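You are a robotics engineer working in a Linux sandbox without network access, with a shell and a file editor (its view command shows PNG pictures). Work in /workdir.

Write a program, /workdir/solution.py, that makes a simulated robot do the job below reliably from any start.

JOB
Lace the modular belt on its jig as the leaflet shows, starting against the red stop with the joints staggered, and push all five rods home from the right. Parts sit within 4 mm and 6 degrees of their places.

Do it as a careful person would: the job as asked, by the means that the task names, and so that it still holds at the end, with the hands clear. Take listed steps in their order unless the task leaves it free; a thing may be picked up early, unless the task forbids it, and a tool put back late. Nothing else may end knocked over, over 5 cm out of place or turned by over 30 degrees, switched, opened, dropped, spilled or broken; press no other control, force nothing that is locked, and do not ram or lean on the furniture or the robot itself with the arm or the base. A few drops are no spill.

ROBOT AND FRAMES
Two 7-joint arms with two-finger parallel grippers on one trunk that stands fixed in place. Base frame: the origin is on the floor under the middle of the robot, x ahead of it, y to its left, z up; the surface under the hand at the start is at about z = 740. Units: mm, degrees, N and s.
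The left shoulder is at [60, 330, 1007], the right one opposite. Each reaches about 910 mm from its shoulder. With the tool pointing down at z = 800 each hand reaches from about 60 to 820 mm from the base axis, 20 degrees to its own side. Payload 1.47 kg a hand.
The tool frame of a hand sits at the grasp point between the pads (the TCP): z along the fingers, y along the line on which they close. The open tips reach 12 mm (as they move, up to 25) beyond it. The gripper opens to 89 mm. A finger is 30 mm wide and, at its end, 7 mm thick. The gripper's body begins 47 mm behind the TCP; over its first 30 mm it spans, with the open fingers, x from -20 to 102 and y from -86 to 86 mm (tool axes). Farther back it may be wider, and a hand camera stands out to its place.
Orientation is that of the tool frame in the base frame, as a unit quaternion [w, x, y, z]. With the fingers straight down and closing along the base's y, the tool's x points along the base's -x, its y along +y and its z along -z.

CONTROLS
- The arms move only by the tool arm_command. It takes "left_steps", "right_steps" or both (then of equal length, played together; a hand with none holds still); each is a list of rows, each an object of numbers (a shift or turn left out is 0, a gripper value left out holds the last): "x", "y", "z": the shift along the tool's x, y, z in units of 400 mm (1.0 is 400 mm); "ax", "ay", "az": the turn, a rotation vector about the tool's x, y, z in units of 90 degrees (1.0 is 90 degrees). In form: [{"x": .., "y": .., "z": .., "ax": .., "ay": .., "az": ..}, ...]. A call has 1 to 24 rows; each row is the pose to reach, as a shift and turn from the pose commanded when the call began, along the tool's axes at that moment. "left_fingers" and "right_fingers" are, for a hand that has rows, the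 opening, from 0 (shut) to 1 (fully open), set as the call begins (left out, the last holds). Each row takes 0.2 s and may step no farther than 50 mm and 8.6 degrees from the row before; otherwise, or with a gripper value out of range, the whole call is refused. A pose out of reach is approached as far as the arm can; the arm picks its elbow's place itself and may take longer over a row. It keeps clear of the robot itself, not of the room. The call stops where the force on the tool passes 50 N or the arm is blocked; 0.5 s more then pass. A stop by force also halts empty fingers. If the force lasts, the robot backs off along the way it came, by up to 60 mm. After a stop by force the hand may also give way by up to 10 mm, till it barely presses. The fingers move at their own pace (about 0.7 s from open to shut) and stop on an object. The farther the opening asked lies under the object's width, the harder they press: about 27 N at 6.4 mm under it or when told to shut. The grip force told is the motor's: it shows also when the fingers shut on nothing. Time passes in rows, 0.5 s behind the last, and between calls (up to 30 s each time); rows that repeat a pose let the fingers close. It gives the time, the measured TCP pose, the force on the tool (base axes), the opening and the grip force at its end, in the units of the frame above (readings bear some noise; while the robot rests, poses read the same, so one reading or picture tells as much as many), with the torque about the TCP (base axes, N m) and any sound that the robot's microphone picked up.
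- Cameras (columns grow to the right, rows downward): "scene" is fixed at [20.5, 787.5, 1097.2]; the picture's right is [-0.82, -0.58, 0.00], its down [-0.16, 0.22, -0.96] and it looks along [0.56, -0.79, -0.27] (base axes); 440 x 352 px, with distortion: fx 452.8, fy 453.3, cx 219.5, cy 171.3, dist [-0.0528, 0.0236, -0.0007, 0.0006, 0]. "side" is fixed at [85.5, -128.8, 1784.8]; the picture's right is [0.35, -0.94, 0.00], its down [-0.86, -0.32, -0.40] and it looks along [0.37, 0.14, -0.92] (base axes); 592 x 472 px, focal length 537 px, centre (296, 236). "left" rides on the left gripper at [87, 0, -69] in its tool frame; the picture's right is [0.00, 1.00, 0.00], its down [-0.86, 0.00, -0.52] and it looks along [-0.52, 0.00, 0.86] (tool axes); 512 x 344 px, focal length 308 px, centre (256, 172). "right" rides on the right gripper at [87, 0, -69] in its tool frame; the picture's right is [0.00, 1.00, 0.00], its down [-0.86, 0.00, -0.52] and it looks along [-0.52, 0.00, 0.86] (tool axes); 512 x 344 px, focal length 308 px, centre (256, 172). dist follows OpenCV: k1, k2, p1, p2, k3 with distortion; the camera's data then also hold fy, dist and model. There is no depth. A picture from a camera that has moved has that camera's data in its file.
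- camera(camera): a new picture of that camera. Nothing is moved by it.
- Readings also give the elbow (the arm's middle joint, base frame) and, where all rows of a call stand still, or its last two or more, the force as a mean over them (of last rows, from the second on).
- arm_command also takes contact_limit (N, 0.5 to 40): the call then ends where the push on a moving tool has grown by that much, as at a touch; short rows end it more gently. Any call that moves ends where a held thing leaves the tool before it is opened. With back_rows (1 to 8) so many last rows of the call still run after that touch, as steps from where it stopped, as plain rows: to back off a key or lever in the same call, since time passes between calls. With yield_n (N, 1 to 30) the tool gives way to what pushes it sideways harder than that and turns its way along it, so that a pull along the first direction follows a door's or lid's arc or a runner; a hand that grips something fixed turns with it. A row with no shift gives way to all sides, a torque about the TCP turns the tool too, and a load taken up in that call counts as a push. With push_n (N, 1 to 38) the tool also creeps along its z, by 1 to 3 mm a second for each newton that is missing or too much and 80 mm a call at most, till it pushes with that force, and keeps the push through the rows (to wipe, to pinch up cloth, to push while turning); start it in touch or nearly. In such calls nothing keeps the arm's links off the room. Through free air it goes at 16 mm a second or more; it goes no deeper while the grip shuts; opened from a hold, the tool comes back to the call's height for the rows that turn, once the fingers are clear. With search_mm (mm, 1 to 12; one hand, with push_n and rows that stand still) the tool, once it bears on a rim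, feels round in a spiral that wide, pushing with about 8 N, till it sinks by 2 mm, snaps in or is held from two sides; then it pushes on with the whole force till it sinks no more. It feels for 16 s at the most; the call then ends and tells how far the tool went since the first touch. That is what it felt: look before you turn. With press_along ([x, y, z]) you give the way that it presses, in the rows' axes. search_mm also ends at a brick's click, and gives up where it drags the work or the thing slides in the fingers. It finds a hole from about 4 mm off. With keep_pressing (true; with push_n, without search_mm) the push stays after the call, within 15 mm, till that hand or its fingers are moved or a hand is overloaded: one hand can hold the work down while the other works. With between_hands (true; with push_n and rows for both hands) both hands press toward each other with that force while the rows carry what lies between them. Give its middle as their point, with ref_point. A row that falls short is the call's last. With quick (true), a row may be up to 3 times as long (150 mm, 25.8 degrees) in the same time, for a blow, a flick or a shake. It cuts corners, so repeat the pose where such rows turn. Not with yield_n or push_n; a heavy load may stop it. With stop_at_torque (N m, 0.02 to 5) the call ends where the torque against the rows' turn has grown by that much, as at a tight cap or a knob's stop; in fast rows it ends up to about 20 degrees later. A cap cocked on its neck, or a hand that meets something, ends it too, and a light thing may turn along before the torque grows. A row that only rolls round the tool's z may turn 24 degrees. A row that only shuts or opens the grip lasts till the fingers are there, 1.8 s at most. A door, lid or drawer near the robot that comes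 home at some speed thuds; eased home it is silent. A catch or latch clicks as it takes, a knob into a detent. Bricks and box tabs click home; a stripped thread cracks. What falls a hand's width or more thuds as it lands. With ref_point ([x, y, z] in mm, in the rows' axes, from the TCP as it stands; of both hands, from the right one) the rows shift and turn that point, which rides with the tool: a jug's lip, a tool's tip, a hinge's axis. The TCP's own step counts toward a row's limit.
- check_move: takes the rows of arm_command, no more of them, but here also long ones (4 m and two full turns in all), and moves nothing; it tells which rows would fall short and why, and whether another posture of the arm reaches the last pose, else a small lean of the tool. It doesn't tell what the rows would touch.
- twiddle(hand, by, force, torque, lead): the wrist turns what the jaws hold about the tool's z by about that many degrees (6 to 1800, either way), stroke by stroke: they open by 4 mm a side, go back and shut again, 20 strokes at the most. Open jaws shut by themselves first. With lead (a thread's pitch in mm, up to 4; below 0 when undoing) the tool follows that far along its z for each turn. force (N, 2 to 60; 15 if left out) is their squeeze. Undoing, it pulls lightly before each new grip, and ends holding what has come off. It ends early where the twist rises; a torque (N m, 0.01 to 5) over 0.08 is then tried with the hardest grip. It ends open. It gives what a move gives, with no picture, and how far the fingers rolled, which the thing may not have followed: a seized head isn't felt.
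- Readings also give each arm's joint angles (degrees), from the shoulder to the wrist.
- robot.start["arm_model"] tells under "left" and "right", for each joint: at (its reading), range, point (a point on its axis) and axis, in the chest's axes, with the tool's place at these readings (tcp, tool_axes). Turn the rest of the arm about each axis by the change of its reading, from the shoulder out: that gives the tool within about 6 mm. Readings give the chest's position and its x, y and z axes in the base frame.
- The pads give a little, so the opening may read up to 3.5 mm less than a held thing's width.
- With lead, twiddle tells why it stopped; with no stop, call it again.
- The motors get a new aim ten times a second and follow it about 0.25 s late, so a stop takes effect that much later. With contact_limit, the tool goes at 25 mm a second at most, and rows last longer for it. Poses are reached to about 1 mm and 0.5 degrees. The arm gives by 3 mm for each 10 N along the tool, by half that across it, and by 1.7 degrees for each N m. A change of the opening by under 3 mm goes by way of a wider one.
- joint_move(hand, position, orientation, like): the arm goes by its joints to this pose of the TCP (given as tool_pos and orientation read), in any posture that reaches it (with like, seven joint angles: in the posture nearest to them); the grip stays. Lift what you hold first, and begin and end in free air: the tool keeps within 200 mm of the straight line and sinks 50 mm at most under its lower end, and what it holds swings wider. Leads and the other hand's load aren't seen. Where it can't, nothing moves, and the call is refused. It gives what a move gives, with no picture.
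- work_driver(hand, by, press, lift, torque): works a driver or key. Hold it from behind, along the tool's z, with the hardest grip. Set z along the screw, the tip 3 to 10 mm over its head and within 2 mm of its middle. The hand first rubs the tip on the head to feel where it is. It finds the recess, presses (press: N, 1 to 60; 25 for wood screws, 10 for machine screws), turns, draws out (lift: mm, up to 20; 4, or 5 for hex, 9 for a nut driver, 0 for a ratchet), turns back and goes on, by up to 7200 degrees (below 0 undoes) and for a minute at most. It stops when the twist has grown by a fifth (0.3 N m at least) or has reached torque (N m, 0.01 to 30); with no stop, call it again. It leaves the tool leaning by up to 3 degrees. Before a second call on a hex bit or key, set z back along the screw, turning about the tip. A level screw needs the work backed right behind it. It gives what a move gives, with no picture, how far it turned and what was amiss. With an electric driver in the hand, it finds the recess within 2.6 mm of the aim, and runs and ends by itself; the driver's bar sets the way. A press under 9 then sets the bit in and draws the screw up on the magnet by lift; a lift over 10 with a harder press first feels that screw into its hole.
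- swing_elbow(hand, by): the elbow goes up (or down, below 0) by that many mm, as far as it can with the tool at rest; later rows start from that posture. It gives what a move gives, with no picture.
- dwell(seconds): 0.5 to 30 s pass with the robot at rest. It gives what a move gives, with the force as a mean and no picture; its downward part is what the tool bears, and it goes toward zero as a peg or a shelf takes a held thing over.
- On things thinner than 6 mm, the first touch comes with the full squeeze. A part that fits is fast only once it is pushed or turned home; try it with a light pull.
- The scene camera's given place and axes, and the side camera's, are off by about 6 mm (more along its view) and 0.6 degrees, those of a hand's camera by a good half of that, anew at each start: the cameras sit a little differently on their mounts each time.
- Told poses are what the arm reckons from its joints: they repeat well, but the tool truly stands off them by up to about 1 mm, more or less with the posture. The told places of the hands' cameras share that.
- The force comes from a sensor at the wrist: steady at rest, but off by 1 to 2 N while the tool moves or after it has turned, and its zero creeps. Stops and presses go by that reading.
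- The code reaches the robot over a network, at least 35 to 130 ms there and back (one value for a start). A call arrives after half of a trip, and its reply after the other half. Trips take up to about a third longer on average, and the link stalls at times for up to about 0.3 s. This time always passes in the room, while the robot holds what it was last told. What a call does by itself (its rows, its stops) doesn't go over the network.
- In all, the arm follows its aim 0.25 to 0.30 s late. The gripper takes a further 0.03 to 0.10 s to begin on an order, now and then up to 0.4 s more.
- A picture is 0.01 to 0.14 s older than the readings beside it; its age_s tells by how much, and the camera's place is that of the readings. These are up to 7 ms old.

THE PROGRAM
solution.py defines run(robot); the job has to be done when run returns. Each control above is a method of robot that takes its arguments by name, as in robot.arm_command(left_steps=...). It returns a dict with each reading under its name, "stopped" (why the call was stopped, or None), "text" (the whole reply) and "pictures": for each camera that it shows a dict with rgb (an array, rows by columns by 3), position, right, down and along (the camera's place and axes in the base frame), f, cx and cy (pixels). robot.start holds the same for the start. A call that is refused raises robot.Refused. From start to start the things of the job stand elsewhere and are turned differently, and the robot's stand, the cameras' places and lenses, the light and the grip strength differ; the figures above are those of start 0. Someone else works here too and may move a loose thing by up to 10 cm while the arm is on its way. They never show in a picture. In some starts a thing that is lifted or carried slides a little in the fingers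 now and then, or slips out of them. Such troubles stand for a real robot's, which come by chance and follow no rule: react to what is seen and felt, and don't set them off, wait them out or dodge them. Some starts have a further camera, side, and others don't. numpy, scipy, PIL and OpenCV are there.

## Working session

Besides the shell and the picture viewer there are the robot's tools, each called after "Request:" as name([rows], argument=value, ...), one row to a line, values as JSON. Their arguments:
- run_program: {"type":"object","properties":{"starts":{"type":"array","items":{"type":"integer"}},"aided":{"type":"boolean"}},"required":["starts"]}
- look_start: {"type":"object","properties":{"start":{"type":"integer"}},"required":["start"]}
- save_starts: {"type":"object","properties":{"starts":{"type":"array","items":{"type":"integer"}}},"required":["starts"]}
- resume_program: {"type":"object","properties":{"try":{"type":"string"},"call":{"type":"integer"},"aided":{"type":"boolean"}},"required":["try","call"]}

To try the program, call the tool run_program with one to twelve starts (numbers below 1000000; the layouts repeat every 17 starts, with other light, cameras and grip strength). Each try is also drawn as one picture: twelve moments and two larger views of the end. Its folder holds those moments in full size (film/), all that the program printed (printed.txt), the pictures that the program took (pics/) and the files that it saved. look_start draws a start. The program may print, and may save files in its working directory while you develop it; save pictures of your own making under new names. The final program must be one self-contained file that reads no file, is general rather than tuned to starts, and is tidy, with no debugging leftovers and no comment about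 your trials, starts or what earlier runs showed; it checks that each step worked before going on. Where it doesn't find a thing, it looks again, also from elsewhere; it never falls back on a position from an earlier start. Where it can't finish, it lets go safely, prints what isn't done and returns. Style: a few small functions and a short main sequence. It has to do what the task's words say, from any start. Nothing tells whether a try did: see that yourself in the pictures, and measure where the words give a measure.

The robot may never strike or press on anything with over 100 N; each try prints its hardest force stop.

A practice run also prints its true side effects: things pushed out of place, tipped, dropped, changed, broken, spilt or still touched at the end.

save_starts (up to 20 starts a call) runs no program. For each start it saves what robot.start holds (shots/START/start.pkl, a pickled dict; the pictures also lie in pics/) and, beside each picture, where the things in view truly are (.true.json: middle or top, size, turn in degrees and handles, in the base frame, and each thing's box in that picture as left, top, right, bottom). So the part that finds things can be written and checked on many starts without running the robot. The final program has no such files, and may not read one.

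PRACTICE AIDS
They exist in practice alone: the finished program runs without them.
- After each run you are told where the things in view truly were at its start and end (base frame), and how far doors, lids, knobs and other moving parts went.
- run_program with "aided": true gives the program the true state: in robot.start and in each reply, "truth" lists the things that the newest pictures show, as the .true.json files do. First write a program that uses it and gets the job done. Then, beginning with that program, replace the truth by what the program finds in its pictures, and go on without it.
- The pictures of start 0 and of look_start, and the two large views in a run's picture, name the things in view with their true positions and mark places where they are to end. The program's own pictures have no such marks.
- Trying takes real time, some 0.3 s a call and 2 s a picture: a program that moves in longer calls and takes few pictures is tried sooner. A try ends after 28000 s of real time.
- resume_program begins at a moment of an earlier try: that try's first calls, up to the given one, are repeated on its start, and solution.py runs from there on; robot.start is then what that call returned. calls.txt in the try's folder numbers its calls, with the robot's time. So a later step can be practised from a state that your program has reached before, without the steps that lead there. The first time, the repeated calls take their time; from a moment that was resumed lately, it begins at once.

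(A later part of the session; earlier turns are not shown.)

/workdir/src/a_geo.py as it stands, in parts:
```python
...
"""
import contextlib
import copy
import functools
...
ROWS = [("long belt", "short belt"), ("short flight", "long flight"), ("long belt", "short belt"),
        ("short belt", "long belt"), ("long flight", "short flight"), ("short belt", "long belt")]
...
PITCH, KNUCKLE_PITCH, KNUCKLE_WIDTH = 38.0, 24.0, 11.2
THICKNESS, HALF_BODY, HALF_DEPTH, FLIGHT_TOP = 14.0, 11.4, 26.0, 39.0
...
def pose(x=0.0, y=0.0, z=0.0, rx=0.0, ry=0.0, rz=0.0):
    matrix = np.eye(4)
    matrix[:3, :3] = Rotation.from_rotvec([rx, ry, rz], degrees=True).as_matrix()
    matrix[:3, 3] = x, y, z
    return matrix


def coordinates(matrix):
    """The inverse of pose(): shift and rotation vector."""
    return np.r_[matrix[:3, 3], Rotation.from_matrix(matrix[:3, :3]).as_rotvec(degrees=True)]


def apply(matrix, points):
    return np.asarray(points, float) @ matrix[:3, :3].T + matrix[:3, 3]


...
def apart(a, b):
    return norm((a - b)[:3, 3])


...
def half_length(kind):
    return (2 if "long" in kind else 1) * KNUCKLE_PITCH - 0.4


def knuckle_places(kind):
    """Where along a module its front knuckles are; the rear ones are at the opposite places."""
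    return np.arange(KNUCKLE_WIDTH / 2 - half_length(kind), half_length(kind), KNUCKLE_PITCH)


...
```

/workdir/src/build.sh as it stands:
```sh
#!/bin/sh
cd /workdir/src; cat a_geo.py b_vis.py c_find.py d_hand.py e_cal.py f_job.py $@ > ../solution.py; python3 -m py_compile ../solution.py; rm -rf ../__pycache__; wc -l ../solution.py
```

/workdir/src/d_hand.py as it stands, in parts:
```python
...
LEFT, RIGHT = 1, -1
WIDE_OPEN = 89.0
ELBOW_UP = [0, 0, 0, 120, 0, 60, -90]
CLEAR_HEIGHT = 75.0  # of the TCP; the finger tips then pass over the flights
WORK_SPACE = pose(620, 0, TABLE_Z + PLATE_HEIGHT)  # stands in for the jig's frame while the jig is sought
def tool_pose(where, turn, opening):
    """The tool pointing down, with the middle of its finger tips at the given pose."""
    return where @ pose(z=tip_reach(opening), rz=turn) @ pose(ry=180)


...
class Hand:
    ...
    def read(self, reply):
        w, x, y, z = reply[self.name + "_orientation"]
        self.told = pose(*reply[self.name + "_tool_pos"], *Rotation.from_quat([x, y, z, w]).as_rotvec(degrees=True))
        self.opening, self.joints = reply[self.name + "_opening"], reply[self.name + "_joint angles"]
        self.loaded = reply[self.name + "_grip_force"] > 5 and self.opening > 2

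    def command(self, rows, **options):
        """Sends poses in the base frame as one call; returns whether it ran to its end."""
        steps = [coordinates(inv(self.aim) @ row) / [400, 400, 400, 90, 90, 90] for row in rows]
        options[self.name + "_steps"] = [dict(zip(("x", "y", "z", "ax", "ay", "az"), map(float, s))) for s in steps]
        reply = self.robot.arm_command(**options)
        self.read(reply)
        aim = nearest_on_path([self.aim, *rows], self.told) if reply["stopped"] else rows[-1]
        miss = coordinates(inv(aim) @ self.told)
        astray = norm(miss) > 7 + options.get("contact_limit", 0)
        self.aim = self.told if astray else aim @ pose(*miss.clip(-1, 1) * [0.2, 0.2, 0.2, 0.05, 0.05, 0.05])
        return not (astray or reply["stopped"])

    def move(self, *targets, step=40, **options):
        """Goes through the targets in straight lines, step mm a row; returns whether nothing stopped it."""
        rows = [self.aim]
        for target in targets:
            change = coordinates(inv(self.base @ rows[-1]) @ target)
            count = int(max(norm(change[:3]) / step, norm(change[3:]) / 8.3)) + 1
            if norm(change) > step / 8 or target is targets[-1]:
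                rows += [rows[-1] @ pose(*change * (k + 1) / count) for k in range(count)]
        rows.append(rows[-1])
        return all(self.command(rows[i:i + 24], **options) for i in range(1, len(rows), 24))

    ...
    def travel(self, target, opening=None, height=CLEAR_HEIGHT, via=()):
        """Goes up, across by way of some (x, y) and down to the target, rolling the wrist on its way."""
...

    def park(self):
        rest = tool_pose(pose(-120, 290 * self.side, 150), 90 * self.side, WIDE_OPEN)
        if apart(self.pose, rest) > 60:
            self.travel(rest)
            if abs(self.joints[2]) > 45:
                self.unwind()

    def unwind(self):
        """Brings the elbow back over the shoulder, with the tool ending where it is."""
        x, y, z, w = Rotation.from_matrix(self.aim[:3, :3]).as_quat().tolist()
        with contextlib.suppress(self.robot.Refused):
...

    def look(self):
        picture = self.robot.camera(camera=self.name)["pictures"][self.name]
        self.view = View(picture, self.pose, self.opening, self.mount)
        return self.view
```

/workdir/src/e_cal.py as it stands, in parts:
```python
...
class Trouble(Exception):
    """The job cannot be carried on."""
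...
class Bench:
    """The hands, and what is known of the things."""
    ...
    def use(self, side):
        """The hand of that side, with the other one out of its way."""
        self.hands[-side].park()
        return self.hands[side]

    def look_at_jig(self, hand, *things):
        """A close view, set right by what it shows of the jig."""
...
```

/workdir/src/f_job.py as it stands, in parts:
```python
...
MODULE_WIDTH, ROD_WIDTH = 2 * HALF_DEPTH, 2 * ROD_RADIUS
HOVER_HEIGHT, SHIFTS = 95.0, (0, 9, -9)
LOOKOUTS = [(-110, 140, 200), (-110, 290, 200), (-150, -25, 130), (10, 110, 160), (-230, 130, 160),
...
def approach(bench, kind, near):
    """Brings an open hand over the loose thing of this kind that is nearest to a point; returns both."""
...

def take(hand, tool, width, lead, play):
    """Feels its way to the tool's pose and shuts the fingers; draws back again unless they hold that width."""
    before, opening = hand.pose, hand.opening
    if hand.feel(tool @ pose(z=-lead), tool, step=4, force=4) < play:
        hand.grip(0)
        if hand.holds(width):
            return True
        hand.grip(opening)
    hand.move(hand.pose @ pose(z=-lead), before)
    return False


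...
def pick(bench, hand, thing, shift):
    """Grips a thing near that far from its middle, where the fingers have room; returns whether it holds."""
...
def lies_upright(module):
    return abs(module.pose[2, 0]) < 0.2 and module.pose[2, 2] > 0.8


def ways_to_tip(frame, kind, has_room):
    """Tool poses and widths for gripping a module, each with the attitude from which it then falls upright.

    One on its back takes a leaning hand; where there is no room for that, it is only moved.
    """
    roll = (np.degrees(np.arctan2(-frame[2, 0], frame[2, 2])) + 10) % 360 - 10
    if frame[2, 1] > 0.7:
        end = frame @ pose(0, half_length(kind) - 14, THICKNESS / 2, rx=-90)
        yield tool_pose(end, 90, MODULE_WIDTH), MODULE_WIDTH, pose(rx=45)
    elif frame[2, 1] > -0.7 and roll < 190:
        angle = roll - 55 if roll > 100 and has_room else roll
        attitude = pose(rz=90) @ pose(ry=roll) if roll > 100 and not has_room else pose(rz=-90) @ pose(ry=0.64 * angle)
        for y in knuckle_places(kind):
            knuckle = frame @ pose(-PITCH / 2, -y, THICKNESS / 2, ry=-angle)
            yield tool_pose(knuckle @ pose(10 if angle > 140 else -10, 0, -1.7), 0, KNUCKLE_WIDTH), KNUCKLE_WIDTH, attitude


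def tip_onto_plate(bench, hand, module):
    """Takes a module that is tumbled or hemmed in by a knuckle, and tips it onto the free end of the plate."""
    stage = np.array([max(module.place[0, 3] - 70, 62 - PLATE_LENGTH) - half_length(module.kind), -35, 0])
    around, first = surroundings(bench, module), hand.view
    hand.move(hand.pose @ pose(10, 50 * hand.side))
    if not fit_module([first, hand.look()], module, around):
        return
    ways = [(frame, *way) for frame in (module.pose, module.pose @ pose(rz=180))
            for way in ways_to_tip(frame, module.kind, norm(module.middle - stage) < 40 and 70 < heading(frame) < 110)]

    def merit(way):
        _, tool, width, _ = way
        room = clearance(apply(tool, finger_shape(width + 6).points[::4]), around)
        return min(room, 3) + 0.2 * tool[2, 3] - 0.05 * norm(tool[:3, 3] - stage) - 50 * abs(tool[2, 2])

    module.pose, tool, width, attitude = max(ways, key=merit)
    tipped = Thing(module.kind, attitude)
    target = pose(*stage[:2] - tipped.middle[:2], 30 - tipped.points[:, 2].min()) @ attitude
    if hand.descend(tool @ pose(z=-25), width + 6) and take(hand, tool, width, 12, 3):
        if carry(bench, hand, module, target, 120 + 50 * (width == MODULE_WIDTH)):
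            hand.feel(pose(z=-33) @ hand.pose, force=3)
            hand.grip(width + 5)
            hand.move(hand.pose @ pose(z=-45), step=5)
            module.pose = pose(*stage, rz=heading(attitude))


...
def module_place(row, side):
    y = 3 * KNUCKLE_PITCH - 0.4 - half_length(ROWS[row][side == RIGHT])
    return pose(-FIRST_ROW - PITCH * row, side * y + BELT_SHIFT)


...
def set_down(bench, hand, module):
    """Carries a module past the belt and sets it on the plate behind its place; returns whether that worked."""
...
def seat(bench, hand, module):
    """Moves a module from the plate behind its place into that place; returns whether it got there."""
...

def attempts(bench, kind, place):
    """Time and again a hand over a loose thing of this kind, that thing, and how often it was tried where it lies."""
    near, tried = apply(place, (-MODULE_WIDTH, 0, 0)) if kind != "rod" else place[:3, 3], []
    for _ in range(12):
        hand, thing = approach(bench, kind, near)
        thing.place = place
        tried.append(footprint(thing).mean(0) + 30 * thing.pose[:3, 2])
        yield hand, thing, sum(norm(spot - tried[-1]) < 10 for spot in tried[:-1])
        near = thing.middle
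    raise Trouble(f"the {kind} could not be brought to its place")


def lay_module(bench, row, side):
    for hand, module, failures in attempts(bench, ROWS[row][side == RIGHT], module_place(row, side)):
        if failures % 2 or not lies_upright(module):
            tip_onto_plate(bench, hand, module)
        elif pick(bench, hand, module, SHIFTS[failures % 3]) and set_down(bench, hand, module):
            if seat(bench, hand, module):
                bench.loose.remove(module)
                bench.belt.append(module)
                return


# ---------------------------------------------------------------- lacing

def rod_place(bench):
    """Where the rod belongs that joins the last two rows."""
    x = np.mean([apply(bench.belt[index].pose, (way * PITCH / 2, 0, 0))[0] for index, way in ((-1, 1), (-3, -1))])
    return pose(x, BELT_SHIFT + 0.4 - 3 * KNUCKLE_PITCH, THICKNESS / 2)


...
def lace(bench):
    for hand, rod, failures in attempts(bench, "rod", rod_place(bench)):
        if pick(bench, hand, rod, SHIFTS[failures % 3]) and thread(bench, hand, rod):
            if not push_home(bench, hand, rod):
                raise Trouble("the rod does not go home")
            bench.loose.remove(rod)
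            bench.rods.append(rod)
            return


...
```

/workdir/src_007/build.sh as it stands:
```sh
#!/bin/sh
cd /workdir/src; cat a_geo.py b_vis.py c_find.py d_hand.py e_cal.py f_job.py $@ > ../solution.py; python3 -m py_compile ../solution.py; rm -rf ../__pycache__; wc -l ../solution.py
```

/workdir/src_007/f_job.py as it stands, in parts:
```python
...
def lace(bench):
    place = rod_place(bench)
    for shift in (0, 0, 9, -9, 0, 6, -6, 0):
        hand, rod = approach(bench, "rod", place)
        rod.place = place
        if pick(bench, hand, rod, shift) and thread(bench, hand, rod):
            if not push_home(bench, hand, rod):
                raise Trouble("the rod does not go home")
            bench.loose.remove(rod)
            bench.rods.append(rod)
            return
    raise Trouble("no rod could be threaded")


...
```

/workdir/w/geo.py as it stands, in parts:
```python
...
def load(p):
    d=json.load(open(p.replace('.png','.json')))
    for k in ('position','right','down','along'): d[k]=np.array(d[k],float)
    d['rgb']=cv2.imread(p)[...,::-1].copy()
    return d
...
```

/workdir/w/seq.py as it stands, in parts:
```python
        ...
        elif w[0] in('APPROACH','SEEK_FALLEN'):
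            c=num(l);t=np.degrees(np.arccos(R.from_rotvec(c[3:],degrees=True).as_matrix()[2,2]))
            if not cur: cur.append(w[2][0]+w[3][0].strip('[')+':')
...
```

```bash
cd /workdir/w && python3 - <<'E'
import pickle,numpy as np
st,L=pickle.load(open('../runs/009_start37/log.pkl','rb'))
for n in (42,44,46,79,80,82,84,88,89,90,91,92,93,94,95,96,97,98,99,100,101,102,103,105,116,119,120,122,124,126,128):
    k,a,r=L[n-1]
    if k!='camera': print(n,r['left_tool_pos'],r['left_joint angles'],np.round([a['left_steps'][-1][c]*400 for c in 'xyz'],1))
print(L[119][2]['text'][:200]); print([np.round([s[c]*400 for c in 'xyz'],1).tolist() for s in L[121][1]['left_steps']])
st,L=pickle.load(open('../runs/009_start35/log.pkl','rb'))
for n in (147,149,150):
    k,a,r=L[n-1]
    print(n,r['left_tool_pos'],r['left_joint angles'],np.round([a['left_steps'][-1][c]*400 for c in 'xyz'],1))
E
grep AIMS ../runs/009_start37/trace.txt | cut -c10-26 | tr '\n' ' '
```

```text
42 [530.1, -4.1, 800.1] [69.2, 39.6, -40.0, 100.4, 31.6, 51.7, 15.7] [-0.2  0.1 15.2]
44 [562.1, -0.5, 800.3] [65.0, 44.0, -39.9, 93.2, 33.0, 55.1, 13.8] [32.2 -3.8 -0.7]
46 [581.6, -0.4, 799.8] [61.8, 46.7, -38.9, 88.0, 33.0, 57.1, 13.5] [19.9  0.2  0. ]
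79 [452.6, 181.7, 876.8] [101.1, -35.2, -80.4, 138.7, -40.0, 48.5, -108.4] [-11.9 -77.6   0.2]
80 [452.8, 182.1, 812.2] [113.5, -32.8, -98.0, 141.1, -45.9, 37.3, -105.9] [ 0.1  9.2 63.8]
82 [454.1, 177.9, 788.0] [120.6, -33.6, -106.1, 140.6, -49.8, 33.9, -103.1] [0. 0. 0.]
84 [524.5, -26.5, 845.7] [171.1, -47.9, -118.6, 95.2, -46.5, 65.6, -24.5] [  17.1 -207.    74.2]
88 [518.6, -53.7, 876.7] [175.4, -47.3, -118.1, 89.6, -43.6, 70.1, 65.3] [ 27.1   5.6 -15.6]
90 [524.8, -84.9, 876.9] [175.3, -75.1, -89.2, 79.5, -75.6, 93.1, 75.8] [10.2 49.7 -0.3]
92 [522.9, -1.4, 877.2] [127.8, -101.9, -90.5, 120.3, -76.6, 45.1, -29.6] [ -1.6 -83.6  -0.5]
93 [523.0, -1.7, 811.4] [128.4, -98.8, -101.2, 119.1, -74.9, 34.7, -35.2] [-53.6  -0.2  37.5]
94 [522.9, -21.6, 796.8] [132.7, -96.7, -104.1, 116.9, -74.4, 29.9, -34.6] [-0.   0.1 24.9]
95 [523.0, -21.6, 796.8] [132.7, -96.9, -104.0, 116.8, -73.9, 30.2, -34.8] [0. 0. 0.]
96 [523.0, -21.5, 888.7] [131.5, -90.3, -94.2, 119.5, -67.3, 35.4, -30.5] [ 75.    0.5 -52.7]
97 [513.9, -26.4, 888.6] [140.1, -55.4, -104.0, 119.0, -26.7, 29.0, 123.2] [ 2.8 10.1  4.3]
98 [512.7, -27.2, 853.0] [141.5, -57.3, -109.4, 122.8, -27.9, 18.6, 127.9] [23.4 -2.3 26.6]
99 [512.6, -27.9, 824.9] [144.1, -59.0, -113.4, 122.5, -28.6, 15.7, 126.4] [23.5 -0.  23.3]
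100 [512.6, -27.9, 824.8] [144.1, -59.0, -113.4, 122.5, -28.6, 15.7, 126.4] [0. 0. 0.]
101 [512.2, 4.1, 856.7] [135.2, -57.0, -107.0, 125.7, -26.7, 20.5, 124.7] [ -0.2  -0.1 -44.6]
102 [516.6, -37.5, 871.2] [165.6, -64.5, -97.3, 91.3, -64.4, 82.9, -27.0] [-38.8   4.1  19.3]
103 [518.0, -54.4, 876.4] [168.4, -70.6, -91.9, 87.5, -70.5, 88.7, -104.6] [16.4 -4.8 -5.6]
105 [520.6, -39.1, 876.3] [168.1, -55.2, -106.4, 91.0, -54.4, 75.9, 66.5] [-2.2 14.5 -0.1]
116 [530.7, -71.2, 815.9] [175.5, -64.8, -109.4, 84.3, -62.0, 75.3, 71.8] [ 5.1 28.8 28.3]
119 [530.7, -71.8, 799.7] [175.5, -67.0, -109.3, 84.5, -64.3, 74.8, 72.6] [0. 0. 0.]
120 [557.7, -72.9, 800.5] [175.4, -84.5, -90.4, 76.6, -84.6, 90.9, 72.1] [32.1  3.  -0.7]
122 [559.4, -71.7, 800.0] [175.5, -84.5, -90.6, 76.0, -84.2, 90.9, 71.6] [20.3 -1.8  0.1]
124 [559.7, -70.9, 799.9] [175.6, -82.9, -92.5, 75.8, -82.0, 89.5, 71.7] [23.3 -1.3 -0.1]
126 [559.8, -72.0, 800.0] [175.6, -83.4, -91.9, 75.7, -82.6, 89.8, 71.8] [23.3 -1.  -0.1]
128 [559.8, -72.1, 800.3] [175.7, -83.2, -92.2, 75.8, -82.5, 89.7, 71.8] [23.3 -0.4 -0.3]
time: 289.2
left_tool_pos: [557.7, -72.9, 800.5]
left_orientation: [0.0, 1.0, 0.001, 0.0]
left_force: [0.0, 0.0, -0.7]
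left_torque: [0.0, 0.01, 0.0]
left_opening: 10.8
left_grip_force: 23.7
left_joint
[[-3.0, 0.1, 0.0], [-6.0, 0.2, 0.1], [-3.0, 0.2, 0.1], [-0.0, 0.2, 0.1], [2.5, -1.8, 0.1], [5.7, -1.8, 0.1], [9.0, -1.8, 0.1], [11.5, -1.8, 0.1], [14.0, -1.8, 0.1], [17.1, -1.8, 0.1], [20.3, -1.8, 0.1], [20.3, -1.8, 0.1]]
147 [438.7, -39.2, 872.3] [44.8, 17.2, -0.7, 111.2, 0.4, 51.7, -120.7] [23.7  8.3 -0.2]
149 [438.3, -39.0, 867.9] [44.8, 17.5, -0.6, 111.6, 0.4, 51.0, -120.6] [ 0.5 -0.1  4.5]
150 [438.2, -39.3, 822.2] [47.0, 21.9, -2.9, 113.7, 1.7, 44.6, -121.5] [ 0.2 -0.2 45.7]
 [-19.94  -0.1 ]   [-1.02 -0.18] fr  [-24.73  -0.3 ]   [-23.1    0.92]   [-22.84   1.87]   [-22.82   0.92]   [-22.79   0.91]   [-22.65   2.39]   [-23.15   0.68]   [-23.34  -0.64]   [-23.66   0.36]   [-23.64   0.37]   [-23.57   0.45]   [-23.36  -0.96]   [-24.25   0.92]   [-22.81   1.44]   [-22.78   1.37]   [-22.51   0.91]   [-22.52   0.69]   [-22.48   0.46]   [-22.36  -0.4 ]   [-22.83  -1.29]   [-23.63  -0.53]   [-23.61  -1.1 ]   [-23.    -0.21]   [-23.27  -0.11]   [-21.62  -0.35]   [-23.    -0.79]   [-22.89   0.62]   [-23.65  -0.6 ]   [-23.01   0.65]   [-24.2    0.56]   [-23.75  -0.51]   [-18.21   0.16]   [-18.16   0.16]   [-18.05   0.16]   [-19.01   0.45]   [-18.52   0.5 ]  
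```

```bash
cd /workdir/w && cat > jt.py <<'E'
import pickle,numpy as np,glob,sys
for d in sorted(glob.glob(f'../runs/{sys.argv[1]}*')):
    st,L=pickle.load(open(d+'/log.pkl','rb'));o=[]
    for h in('left','right'):
        J=np.array([r[h+'_joint angles'] for k,a,r in L if k!='camera'])
        o.append(h[0]+' '+' '.join(f'{a:.0f}..{b:.0f}' for a,b in zip(J.min(0),J.max(0))))
    print(d[-7:],*o,sum(k=='joint_move' for k,a,r in L),sep=' | ')
E
python3 jt.py 007; python3 - <<'E'
import pickle,numpy as np,glob
for d in ('007_start3','009_start34'):
    st,L=pickle.load(open(f'/workdir/runs/{d}/log.pkl','rb'));last=st;p=None
    for n,(k,a,r) in enumerate(L):
        if k=='joint_move':
            h=a['hand'];s=str(np.round(last[h+'_joint angles']).astype(int).tolist())+str(np.round(r[h+'_joint angles']).astype(int).tolist())
            print(d,n+1,h,s,r['time']-last['time'])
        if k!='camera': last=r
for j in st['arm_model']['left']['joints'] if 'joints' in st['arm_model']['left'] else [st['arm_model']['left']]: print(j)
print({k:v for k,v in st['arm_model']['left'].items() if k!='joints'})
E
```

```text
_start1 | l 16..66 -26..50 -27..1 72..166 -15..18 21..67 -104..50 | r 12..156 -43..47 -135..-10 87..157 -44..52 22..80 -140..74 | 15
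start10 | l 9..85 -24..49 -46..12 72..162 -22..27 21..67 -104..44 | r 8..156 -34..49 -128..4 87..157 -41..54 25..86 -139..79 | 13
start11 | l 11..94 -31..61 -55..-0 54..163 -29..32 22..74 -127..39 | r 14..156 -44..47 -134..-11 94..162 -44..52 22..85 -139..54 | 23
start13 | l 24..101 -33..51 -77..-4 73..162 -37..38 21..67 -114..38 | r 3..173 -42..33 -122..16 86..160 -44..6 22..87 -151..85 | 5
start14 | l 17..91 -31..52 -54..8 72..164 -29..27 22..74 -109..52 | r 8..101 -35..50 -76..13 87..162 -38..53 23..85 -139..61 | 14
_start3 | l 24..93 -28..50 -59..-1 73..161 -28..29 21..67 -109..40 | r 30..105 -32..46 -95..-19 94..159 -23..48 22..81 -138..44 | 12
_start4 | l 23..110 -31..50 -83..-0 73..163 -35..39 21..67 -120..39 | r 4..168 -55..55 -117..8 87..161 -64..55 21..82 -158..79 | 15
_start5 | l 22..86 -29..56 -52..-5 65..165 -26..37 21..72 -97..43 | r 25..102 -30..49 -82..-10 93..163 -31..51 21..80 -138..57 | 13
_start6 | l 15..77 -26..50 -40..6 72..164 -21..23 21..67 -123..45 | r 18..156 -34..42 -127..-4 87..160 -38..44 22..83 -139..87 | 10
_start7 | l 19..95 -26..52 -57..-10 72..161 -26..32 21..67 -106..46 | r 31..96 -27..44 -82..-22 93..161 -29..47 22..74 -140..59 | 14
_start8 | l 6..69 -26..48 -56..14 72..164 -17..17 21..67 -120..48 | r 37..96 -39..41 -114..-31 87..158 -29..42 22..93 -139..61 | 16
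_start9 | l 26..93 -25..55 -62..-13 71..163 -28..34 21..68 -113..44 | r 5..173 -47..33 -122..10 86..163 -44..8 21..85 -134..85 | 2
007_start3 7 right [83, 0, -80, 123, 0, 57, -87][83, 0, -80, 123, 0, 57, -87] 2.3000000000000007
007_start3 12 right [83, 0, -80, 123, 0, 57, -87][79, 0, -76, 123, 0, 57, -87] 2.599999999999998
007_start3 15 right [78, 0, -76, 123, 0, 57, -87][78, 0, -76, 123, 0, 57, -87] 3.799999999999997
007_start3 39 right [78, 0, -76, 123, 0, 57, -87][78, 0, -76, 123, 0, 57, -87] 2.299999999999997
007_start3 64 right [78, 0, -76, 123, 0, 57, -87][78, 0, -76, 123, 0, 57, -87] 2.299999999999997
007_start3 87 right [78, 0, -76, 123, 0, 57, -87][78, 0, -76, 123, 0, 57, -87] 2.3000000000000114
007_start3 132 right [77, -1, -74, 123, -1, 57, -86][77, 0, -74, 123, 0, 57, -87] 2.3000000000000114
007_start3 217 right [96, 6, -95, 124, 8, 57, -93][44, 0, -42, 123, 0, 57, -87] 2.599999999999966
007_start3 303 left [58, 1, -51, 122, 1, 57, -83][58, 1, -51, 123, 0, 57, -83] 2.0
007_start3 320 left [58, 1, -51, 123, 0, 57, -83][58, 1, -51, 123, 0, 57, -83] 2.300000000000068
007_start3 369 left [59, 0, -52, 123, 0, 57, -83][59, 1, -52, 123, 1, 57, -83] 2.0
007_start3 388 left [59, 1, -52, 123, 1, 57, -83][59, 1, -52, 123, 1, 57, -83] 2.199999999999932
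009_start34 7 right [81, 0, -78, 123, 0, 57, -88][81, 0, -78, 123, 0, 57, -88] 2.4000000000000004
009_start34 235 left [113, -71, -74, 116, -66, 95, -37][12, 0, -4, 122, 0, 57, -83] 2.900000000000091
009_start34 252 right [78, -1, -75, 123, -1, 57, -87][78, -1, -75, 123, -1, 57, -87] 2.3999999999999773
{'at': [44.08, -17.67, -7.4, 117.8, -2.26, 79.75, -142.56], 'range': [[-175.0, 175.0], [-116.0, 118.0], [-175.0, 175.0], [-3.0, 181.0], [-175.0, 175.0], [-95.0, 178.0], [-175.0, 175.0]], 'point': [[60.0, 330.0, 0.0], [60.0, 330.0, 0.0], [-3.9, 391.9, 279.2], [36.5, 362.2, 295.0], [316.9, 151.4, 310.2], [316.9, 151.4, 310.2], [377.2, 105.2, 213.2]], 'axis': [[0.0, 0.0, -1.0], [0.6956, 0.7184, 0.0], [0.218, -0.2111, -0.9528], [0.6017, 0.7978, -0.0391], [-0.7814, 0.5981, 0.1781], [0.6077, 0.7941, -0.0003], [0.0004, 0.0001, 1.0]], 'slides': [False, False, False, False, False, False, False], 'tcp': [377.2, 105.2, 63.4], 'tool_axes': [[-1.0, -0.0002, 0.0004], [-0.0002, 1.0, -0.0001], [-0.0004, -0.0001, -1.0]]}
{'at': [44.08, -17.67, -7.4, 117.8, -2.26, 79.75, -142.56], 'range': [[-175.0, 175.0], [-116.0, 118.0], [-175.0, 175.0], [-3.0, 181.0], [-175.0, 175.0], [-95.0, 178.0], [-175.0, 175.0]], 'point': [[60.0, 330.0, 0.0], [60.0, 330.0, 0.0], [-3.9, 391.9, 279.2], [36.5, 362.2, 295.0], [316.9, 151.4, 310.2], [316.9, 151.4, 310.2], [377.2, 105.2, 213.2]], 'axis': [[0.0, 0.0, -1.0], [0.6956, 0.7184, 0.0], [0.218, -0.2111, -0.9528], [0.6017, 0.7978, -0.0391], [-0.7814, 0.5981, 0.1781], [0.6077, 0.7941, -0.0003], [0.0004, 0.0001, 1.0]], 'slides': [False, False, False, False, False, False, False], 'tcp': [377.2, 105.2, 63.4], 'tool_axes': [[-1.0, -0.0002, 0.0004], [-0.0002, 1.0, -0.0001], [-0.0004, -0.0001, -1.0]]}
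```

```bash
cd /workdir/src && cat > x.py <<'E'


def run(robot):
    b = Bench(robot)
    def p(h, t): print(h.name[0], t, np.round(h.joints).astype(int).tolist(), np.round(coordinates(inv(h.aim) @ h.told)[:3], 1))
    def swing(h):
        r = robot.swing_elbow(hand=h.name, by=200); h.read(r)
        p(h, f"  swing t={r['time']} " + ' '.join(l[:90] for l in r['text'].split('\n') if not l.startswith(('left', 'right', 'chest', 'time'))))
    for s in (LEFT, RIGHT):
        h = b.hands[s]; p(h, 'start')
        for x, y, z in ((-240, 290, 150), (-110, -40, 120), (-240, 290, 150)):
            h.travel(tool_pose(pose(x, y * s, z), 90 * s, 89)); p(h, (x, y))
            try: swing(h)
            except robot.Refused as e: print('refused', e)
E
./build.sh x.py
```

```text
1215 ../solution.py
```

Request:
run_program(starts=[1], aided=true)

```text
start 1: the program ran to its end; ended at 25 s after 12 calls; force stops 0; side effects: none; picture: runs/010_start1/film.png
truly, at the start (base frame, mm): long belt module middle [671.0, 294.0, 747.0], turned -90.0 degrees; short belt module middle [396.0, -406.0, 747.0], turned -89.0 degrees; short flight module middle [347.0, 335.0, 760.0], turned -91.0 degrees; long flight module middle [662.0, 154.0, 760.0], turned -117.0 degrees; long belt module middle [560.0, 102.0, 747.0], turned -80.0 degrees; short belt module middle [465.0, -154.0, 747.0], turned -83.0 degrees; short belt module middle [357.0, -176.0, 747.0], turned -87.0 degrees; long belt module middle [459.0, 326.0, 747.0], turned -92.0 degrees; long flight module middle [546.0, 277.0, 760.0], turned -77.0 degrees; short flight module middle [441.0, 228.0, 760.0], turned -92.0 degrees; short belt module middle [357.0, 113.0, 747.0], turned -118.0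 degrees; long belt module middle [459.0, 107.0, 747.0], turned -85.0 degrees; hinge rod middle [466.0, -321.0, 757.0], turned 180.0 degrees; hinge rod middle [506.0, -321.0, 757.0], turned 180.0 degrees; hinge rod middle [546.0, -321.0, 757.0], turned 180.0 degrees; hinge rod middle [586.0, -321.0, 757.0], turned 180.0 degrees
truly, at the end (base frame, mm): long belt module middle [671.0, 294.0, 747.0], turned -90.0 degrees; short belt module middle [396.0, -406.0, 747.0], turned -89.0 degrees; short flight module middle [347.0, 335.0, 760.0], turned -91.0 degrees; long flight module middle [662.0, 154.0, 760.0], turned -117.0 degrees; long belt module middle [560.0, 102.0, 747.0], turned -80.0 degrees; short belt module middle [465.0, -154.0, 747.0], turned -83.0 degrees; short belt module middle [357.0, -176.0, 747.0], turned -87.0 degrees; long belt module middle [459.0, 326.0, 747.0], turned -92.0 degrees; long flight module middle [546.0, 277.0, 760.0], turned -77.0 degrees; short flight module middle [441.0, 228.0, 760.0], turned -92.0 degrees; short belt module middle [357.0, 113.0, 747.0], turned -118.0 degrees; long belt module middle [459.0, 107.0, 747.0], turned -85.0 degrees; hinge rod middle [466.0, -321.0, 757.0], turned 180.0 degrees; hinge rod middle [506.0, -321.0, 757.0], turned 180.0 degrees; hinge rod middle [546.0, -321.0, 757.0], turned 180.0 degrees; hinge rod middle [586.0, -321.0, 757.0], turned 180.0 degrees
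l start [44, -18, -8, 117, -2, 81, -143] [0. 0. 0.]
l (-240, 290) [18, -27, -10, 148, -5, 59, -78] [-0.   0.2  0.3]
l   swing t=4.4  [18, -27, -10, 148, -5, 59, -78] [ 0.1 -0.   0.1]
l (-110, -40) [34, 25, 7, 95, -3, 60, -48] [-0.4 -0.1 -0.2]
l   swing t=8.4  [34, 25, 7, 95, -3, 60, -48] [-0.6 -0.1  0.1]
l (-240, 290) [18, -28, -10, 148, -5, 59, -78] [-0.   0.5  0.3]
l   swing t=12.4  [18, -28, -10, 148, -5, 59, -78] [0.2 0.4 0.3]
r start [85, -23, -51, 116, -18, 80, -140] [ 0. -0.  0.]
r (-240, 290) [49, -35, -38, 147, -23, 63, -63] [ 0.3 -0.2 -0.5]
r   swing t=17.1  [31, -29, -22, 148, -12, 60, -72] [ 0.3 -0.2  0.5]
r (-110, -40) [45, 25, -7, 95, 4, 60, -53] [ 0.3 -0.4  0.3]
r   swing t=21.1  [45, 25, -7, 95, 4, 60, -53] [ 0.1 -0.4  0.3]
r (-240, 290) [31, -29, -22, 148, -12, 60, -73] [-0.1  0.4  0.4]
r   swing t=25.3  [12, -27, -5, 148, -2, 59, -81] [-0.4 -0.2  0.2]
```

```bash
cd /workdir/w && python3 - <<'E'
import pickle,numpy as np,glob,re,collections
st,L=pickle.load(open('../runs/009_start35/log.pkl','rb'))
for n in range(140,148):
    k,a,r=L[n-1]
    if k!='camera': print(n,r['left_tool_pos'],r['left_joint angles'],r['stopped'],[l for l in r['text'].split('\n') if not l.startswith(('left','right','chest','time'))])
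C=collections.Counter()
for d in glob.glob('../runs/00[79]*/log.pkl'):
    for k,a,r in pickle.load(open(d,'rb'))[1]:
        if k!='camera':
            for l in r['text'].split('\n'):
                if not l.startswith(('left','right','chest','time')): C[re.sub(r'[-\d.]+','#',l)+' || '+re.sub(r'[-\d.]+','#',str(r['stopped']))[:60]]+=1
for k,v in C.most_common(): print(v,k)
E
```

```text
140 [661.5, 154.0, 765.0] [25.5, 45.1, -11.8, 86.7, 10.9, 49.4, -107.1] None []
141 [447.5, -19.9, 888.0] [52.1, 14.9, -10.6, 112.1, 3.3, 53.3, -50.3] None []
142 [447.8, 2.4, 847.3] [19.5, 27.1, -5.3, 132.6, 102.2, 79.9, -69.3] None []
143 [447.9, -2.2, 852.3] [19.8, 26.4, -5.0, 132.5, 102.4, 79.5, -68.9] None []
144 [447.3, -15.2, 882.7] [54.0, 15.0, -13.3, 112.9, 4.7, 52.7, -51.4] None []
145 [446.9, -15.7, 872.5] [53.8, 15.9, -13.0, 113.5, 5.0, 51.2, -51.6] None []
147 [438.7, -39.2, 872.3] [44.8, 17.2, -0.7, 111.2, 0.4, 51.7, -120.7] None []
182 stopped in row # (left hand): the force on the tool changed by as much as was asked; the commanded pose now lies on the row's line, as far along as the tool got || stopped in row # (left hand): the force on the tool changed 
119 stopped in row # (right hand): the force on the tool changed by as much as was asked; the commanded pose now lies on the row's line, as far along as the tool got || stopped in row # (right hand): the force on the tool changed
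37 stops so far: #, the hardest at # N || None
6 stopped in row # (left hand): the held thing left the tool; the commanded pose is now the measured one || stopped in row # (left hand): the held thing left the tool; 
3 the left forearm leant on something, up to # N || None
3 stops so far: #, the hardest at # N || stopped in row # (left hand): the force on the tool changed 
1 stopped in row # (right hand): the held thing left the tool; the commanded pose is now the measured one || stopped in row # (right hand): the held thing left the tool;
1 heard: thud || stopped in row # (left hand): the held thing left the tool; 
1 stops so far: #, the hardest at # N || stopped in row # (left hand): the force on the tool passed i
1 stopped in row # (left hand): the force on the tool passed its limit at # N (the readings are from after the stop); the commanded pose is now the measured one || stopped in row # (left hand): the force on the tool passed i
1 stops so far: #, the hardest at # N || stopped in row # (right hand): the force on the tool changed
```

```bash
cd /workdir/runs && grep -B1 "leant" 00[789]*/trace.txt | cut -c1-260; python3 - <<'E'
import pickle,numpy as np
st,L=pickle.load(open('009_start34/log.pkl','rb'))
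for n in range(183,211):
    k,a,r=L[n-1]
    if k!='camera': print(n,r['time'],r['left_tool_pos'],np.round(r['left_joint angles']).astype(int).tolist(),[(t['centre'],t['tilt']) for t in r['truth'] if t['name'].startswith('long belt') and abs(t['centre'][1]+40)<42 and t['centre'][0]<500])
E
```

```text
009_start34/trace.txt-  #175 set_down 365.2 l [446.6, -19.7, 886.8] F [-0.1, 0.2, -0.5] o 52.0
009_start34/trace.txt:  #176 set_down 368.4 l [448.2, 3.7, 851.3] F [-1.6, 0.3, -1.2] o 52.0 the left forearm leant on something, up to 17 N
009_start34/trace.txt:  #177 set_down 369.6 l [447.0, 3.0, 851.7] F [-1.2, 0.3, -0.5] o 70.1 the left forearm leant on something, up to 20 N
009_start34/trace.txt:  #178 set_down 372.8 l [446.7, -19.3, 886.0] F [-0.2, 0.4, -0.3] o 70.1 the left forearm leant on something, up to 19 N
183 398.4 [415.8, 8.1, 876.0] [148, -56, -90, 118, -59, 75, -56] [([457.0, -24.0, 777.0], 180)]
185 402.2 [406.3, -28.9, 875.5] [158, -40, -102, 115, -45, 64, 28] [([457.0, -24.0, 777.0], 180)]
186 405.1 [406.4, -29.4, 824.6] [162, -44, -108, 117, -50, 59, 31] [([457.0, -24.0, 777.0], 180)]
187 407.5 [406.1, -29.2, 798.9] [165, -46, -112, 117, -53, 56, 33] [([457.0, -24.0, 777.0], 180)]
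188 408.7 [406.1, -29.2, 798.9] [165, -46, -112, 118, -53, 56, 33] [([457.0, -24.0, 777.0], 180)]
189 410.5 [406.1, -29.4, 888.9] [158, -39, -100, 114, -44, 66, 28] [([457.0, -24.0, 867.0], 180)]
190 412.9 [374.5, -24.9, 828.4] [157, -49, -100, 122, -56, 63, -4] [([417.0, -54.0, 806.0], 180)]
191 415.2 [374.3, -25.3, 798.7] [160, -50, -104, 122, -60, 60, -2] [([416.0, -55.0, 777.0], 180)]
192 416.4 [374.3, -25.3, 798.7] [160, -50, -104, 122, -60, 60, -2] [([416.0, -55.0, 777.0], 180)]
193 419.1 [374.1, -26.3, 843.9] [156, -48, -98, 121, -54, 64, -4] [([416.0, -55.0, 777.0], 180)]
194 422.5 [417.4, -54.4, 876.7] [169, -35, -112, 110, -38, 61, 73] [([416.0, -55.0, 777.0], 180)]
196 432.7 [427.9, -104.8, 877.2] [176, -52, -106, 97, -53, 74, 82] [([416.0, -55.0, 777.0], 180)]
198 437.3 [422.3, -1.4, 877.0] [120, -91, -98, 139, -78, 32, -22] [([416.0, -55.0, 777.0], 180)]
199 440.7 [423.3, -1.5, 812.7] [121, -94, -107, 136, -85, 28, -25] [([416.0, -55.0, 777.0], 180)]
200 443.1 [422.7, -21.5, 797.9] [126, -95, -109, 133, -89, 26, -21] [([416.0, -55.0, 777.0], 180)]
201 444.3 [422.8, -21.5, 798.1] [126, -95, -109, 133, -89, 26, -21] [([417.0, -55.0, 777.0], 180)]
202 446.1 [422.6, -22.1, 888.6] [124, -90, -96, 137, -79, 32, -18] [([416.0, -56.0, 868.0], 180)]
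203 451.5 [411.5, -26.6, 888.8] [130, -58, -96, 137, -46, 24, 144] [([416.0, -52.0, 859.0], 83)]
204 452.7 [410.1, -26.8, 853.2] [134, -55, -106, 140, -50, 11, 150] [([416.0, -54.0, 824.0], 80)]
205 454.9 [411.0, -27.3, 824.6] [138, -55, -112, 139, -52, 6, 150] [([417.0, -54.0, 796.0], 80)]
206 456.1 [411.0, -27.2, 824.6] [138, -55, -112, 139, -52, 6, 150] [([417.0, -53.0, 796.0], 78)]
207 458.7 [411.8, 3.8, 856.6] [126, -57, -102, 143, -49, 14, 146] [([417.0, -44.0, 777.0], 0)]
208 464.1 [416.1, -38.1, 870.6] [159, -68, -88, 110, -68, 85, -13] [([417.0, -44.0, 777.0], 0)]
209 467.1 [417.0, -54.8, 876.1] [163, -74, -84, 106, -73, 91, -90] [([417.0, -44.0, 777.0], 0)]
```

```bash
cd /workdir/src && python3 - <<'E'
def cut(s,a,b,new):
    i=s.index(a);j=s.index(b,i) if b else len(s)
    return s[:i]+new+s[j:]
s=open('d_hand.py').read()
s=s.replace('ELBOW_UP = [0, 0, 0, 120, 0, 60, -90]\n','')
s=cut(s,'        self.opening, self.joints','    def command','''        self.opening, self.force = reply[self.name + "_opening"], norm(reply[self.name + "_force"])
        self.loaded = reply[self.name + "_grip_force"] > 5 and self.opening > 2
        self.twist = abs(reply[self.name + "_joint angles"][2])  # of the upper arm

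''')
s=cut(s,'        astray = ','    def move','''        astray = norm(miss) > 2.5 + 0.3 * max(self.force, options.get("contact_limit", 0))
        self.aim = aim @ pose(*miss.clip(-1, 1) * [0.2, 0.2, 0.2, 0.05, 0.05, 0.05])
        if astray or "the measured one" in reply["text"]:
            self.aim = self.told
        return not reply["stopped"] and norm(miss) < 10

''')
s=cut(s,'    def park','    def look','''    def park(self):
        """Goes to rest before the shoulder and lifts the elbow, which keeps the joints off their limits."""
        rest = tool_pose(pose(-240, 330 * self.side, 150), 90 * self.side, WIDE_OPEN)
        if apart(self.pose, rest) > 60:
            self.travel(rest)
        for _ in range(6):
            if self.twist > 15:
                self.read(self.robot.swing_elbow(hand=self.name, by=200))

''')
open('d_hand.py','w').write(s)
s=open('a_geo.py').read().replace('import contextlib\n','');open('a_geo.py','w').write(s)
s=open('e_cal.py').read()
s=s.replace('''        self.hands[-side].park()
''','''        self.hands[-side].park()
        if self.hands[side].twist > 40:
            self.hands[side].park()
''')
open('e_cal.py','w').write(s)
s=open('f_job.py').read()
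s=s.replace('HOVER_HEIGHT, SHIFTS = 95.0, (0, 9, -9)','HOVER_HEIGHT = 95.0')
s=cut(s,'def attempts','# -----','''def lay_module(bench, row, side):
    place, missed = module_place(row, side), []
    for hand, module, shift in attempts(bench, ROWS[row][side == RIGHT], place, apply(place, (-MODULE_WIDTH, 0, 0))):
        if (missed and norm(missed.pop() - module.middle) < 10) or not lies_upright(module):
            tip_onto_plate(bench, hand, module)
        elif not pick(bench, hand, module, shift):
            missed.append(module.middle)
        elif set_down(bench, hand, module) and seat(bench, hand, module):
            bench.loose.remove(module)
            bench.belt.append(module)
            return


''')
s=s.replace('def take(hand','''def attempts(bench, kind, place, near):
    """Time and again: a hand over a loose thing of this kind, that thing, and how far off its middle to grip it."""
    for shift in (0, 0, 9, -9) * 3:
        hand, thing = approach(bench, kind, near)
        thing.place = place
        yield hand, thing, shift
        near = thing.middle
    raise Trouble(f"the {kind} could not be brought to its place")


def take(hand''')
s=s.replace('''    for hand, rod, failures in attempts(bench, "rod", rod_place(bench)):
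        if pick(bench, hand, rod, SHIFTS[failures % 3]) and''','''    place = rod_place(bench)
    for hand, rod, shift in attempts(bench, "rod", place, place[:3, 3]):
        if pick(bench, hand, rod, shift) and''')
s=cut(s,'def ways_to_tip','def tip_onto','''def ways_to_tip(frame, kind, has_room):
    """Tool poses and widths for gripping a module, each with the attitude from which it then falls upright.

    One that lies on its back takes a leaning hand; where there is no room for that, it is only moved.
    """
    roll = (np.degrees(np.arctan2(-frame[2, 0], frame[2, 2])) + 10) % 360 - 10
    if frame[2, 1] > 0.7:
        end = frame @ pose(0, half_length(kind) - 14, THICKNESS / 2, rx=-90)
        yield tool_pose(end, 90, MODULE_WIDTH), MODULE_WIDTH, pose(rx=45)
    elif frame[2, 1] > -0.7 and roll < 190:
        angle = roll - 55 if roll > 100 and has_room else roll
        attitude = pose(rz=90) @ pose(ry=roll) if roll > 100 and not has_room else pose(rz=-90) @ pose(ry=0.64 * angle)
        for y in knuckle_places(kind):
            tips = pose(-PITCH / 2, -y, THICKNESS / 2, ry=-angle) @ pose(10 if angle > 140 else -10, 0, -1.7)
            yield tool_pose(frame @ tips, 0, KNUCKLE_WIDTH), KNUCKLE_WIDTH, attitude


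''')
s=s.replace('target, 120 + 50 * (width == MODULE_WIDTH)):','target, 45 + apply(inv(tool), module.points)[:, 2].max()):')
open('f_job.py','w').write(s)
E
cd ../w; python3 - <<'E'
from core import *
f=pose(rx=90)
for t,w,a in ways_to_tip(f,'long belt',False):
    print(t[:3,:3]); print((a@inv(f)@t)[:3,:3])
E
```

```text
[[-0. -1.  0.]
 [-1.  0.  0.]
 [-0.  0. -1.]]
[[-0.   -1.    0.  ]
 [-0.71  0.   -0.71]
 [ 0.71 -0.   -0.71]]
```

```bash
cd /workdir/src && rm x.py; sed -i 's/p=0.75/p=0.6/' drop.py && ./build.sh dev.py drop.py; sed -i 's/np.arccos(R.from_rotvec(c\[3:\],degrees=True).as_matrix()\[2,2\])/np.arccos(R.from_rotvec(c[3:],degrees=True).as_matrix()[2,2].clip(-1,1))/' ../w/seq.py
```

```text
1292 ../solution.py
```

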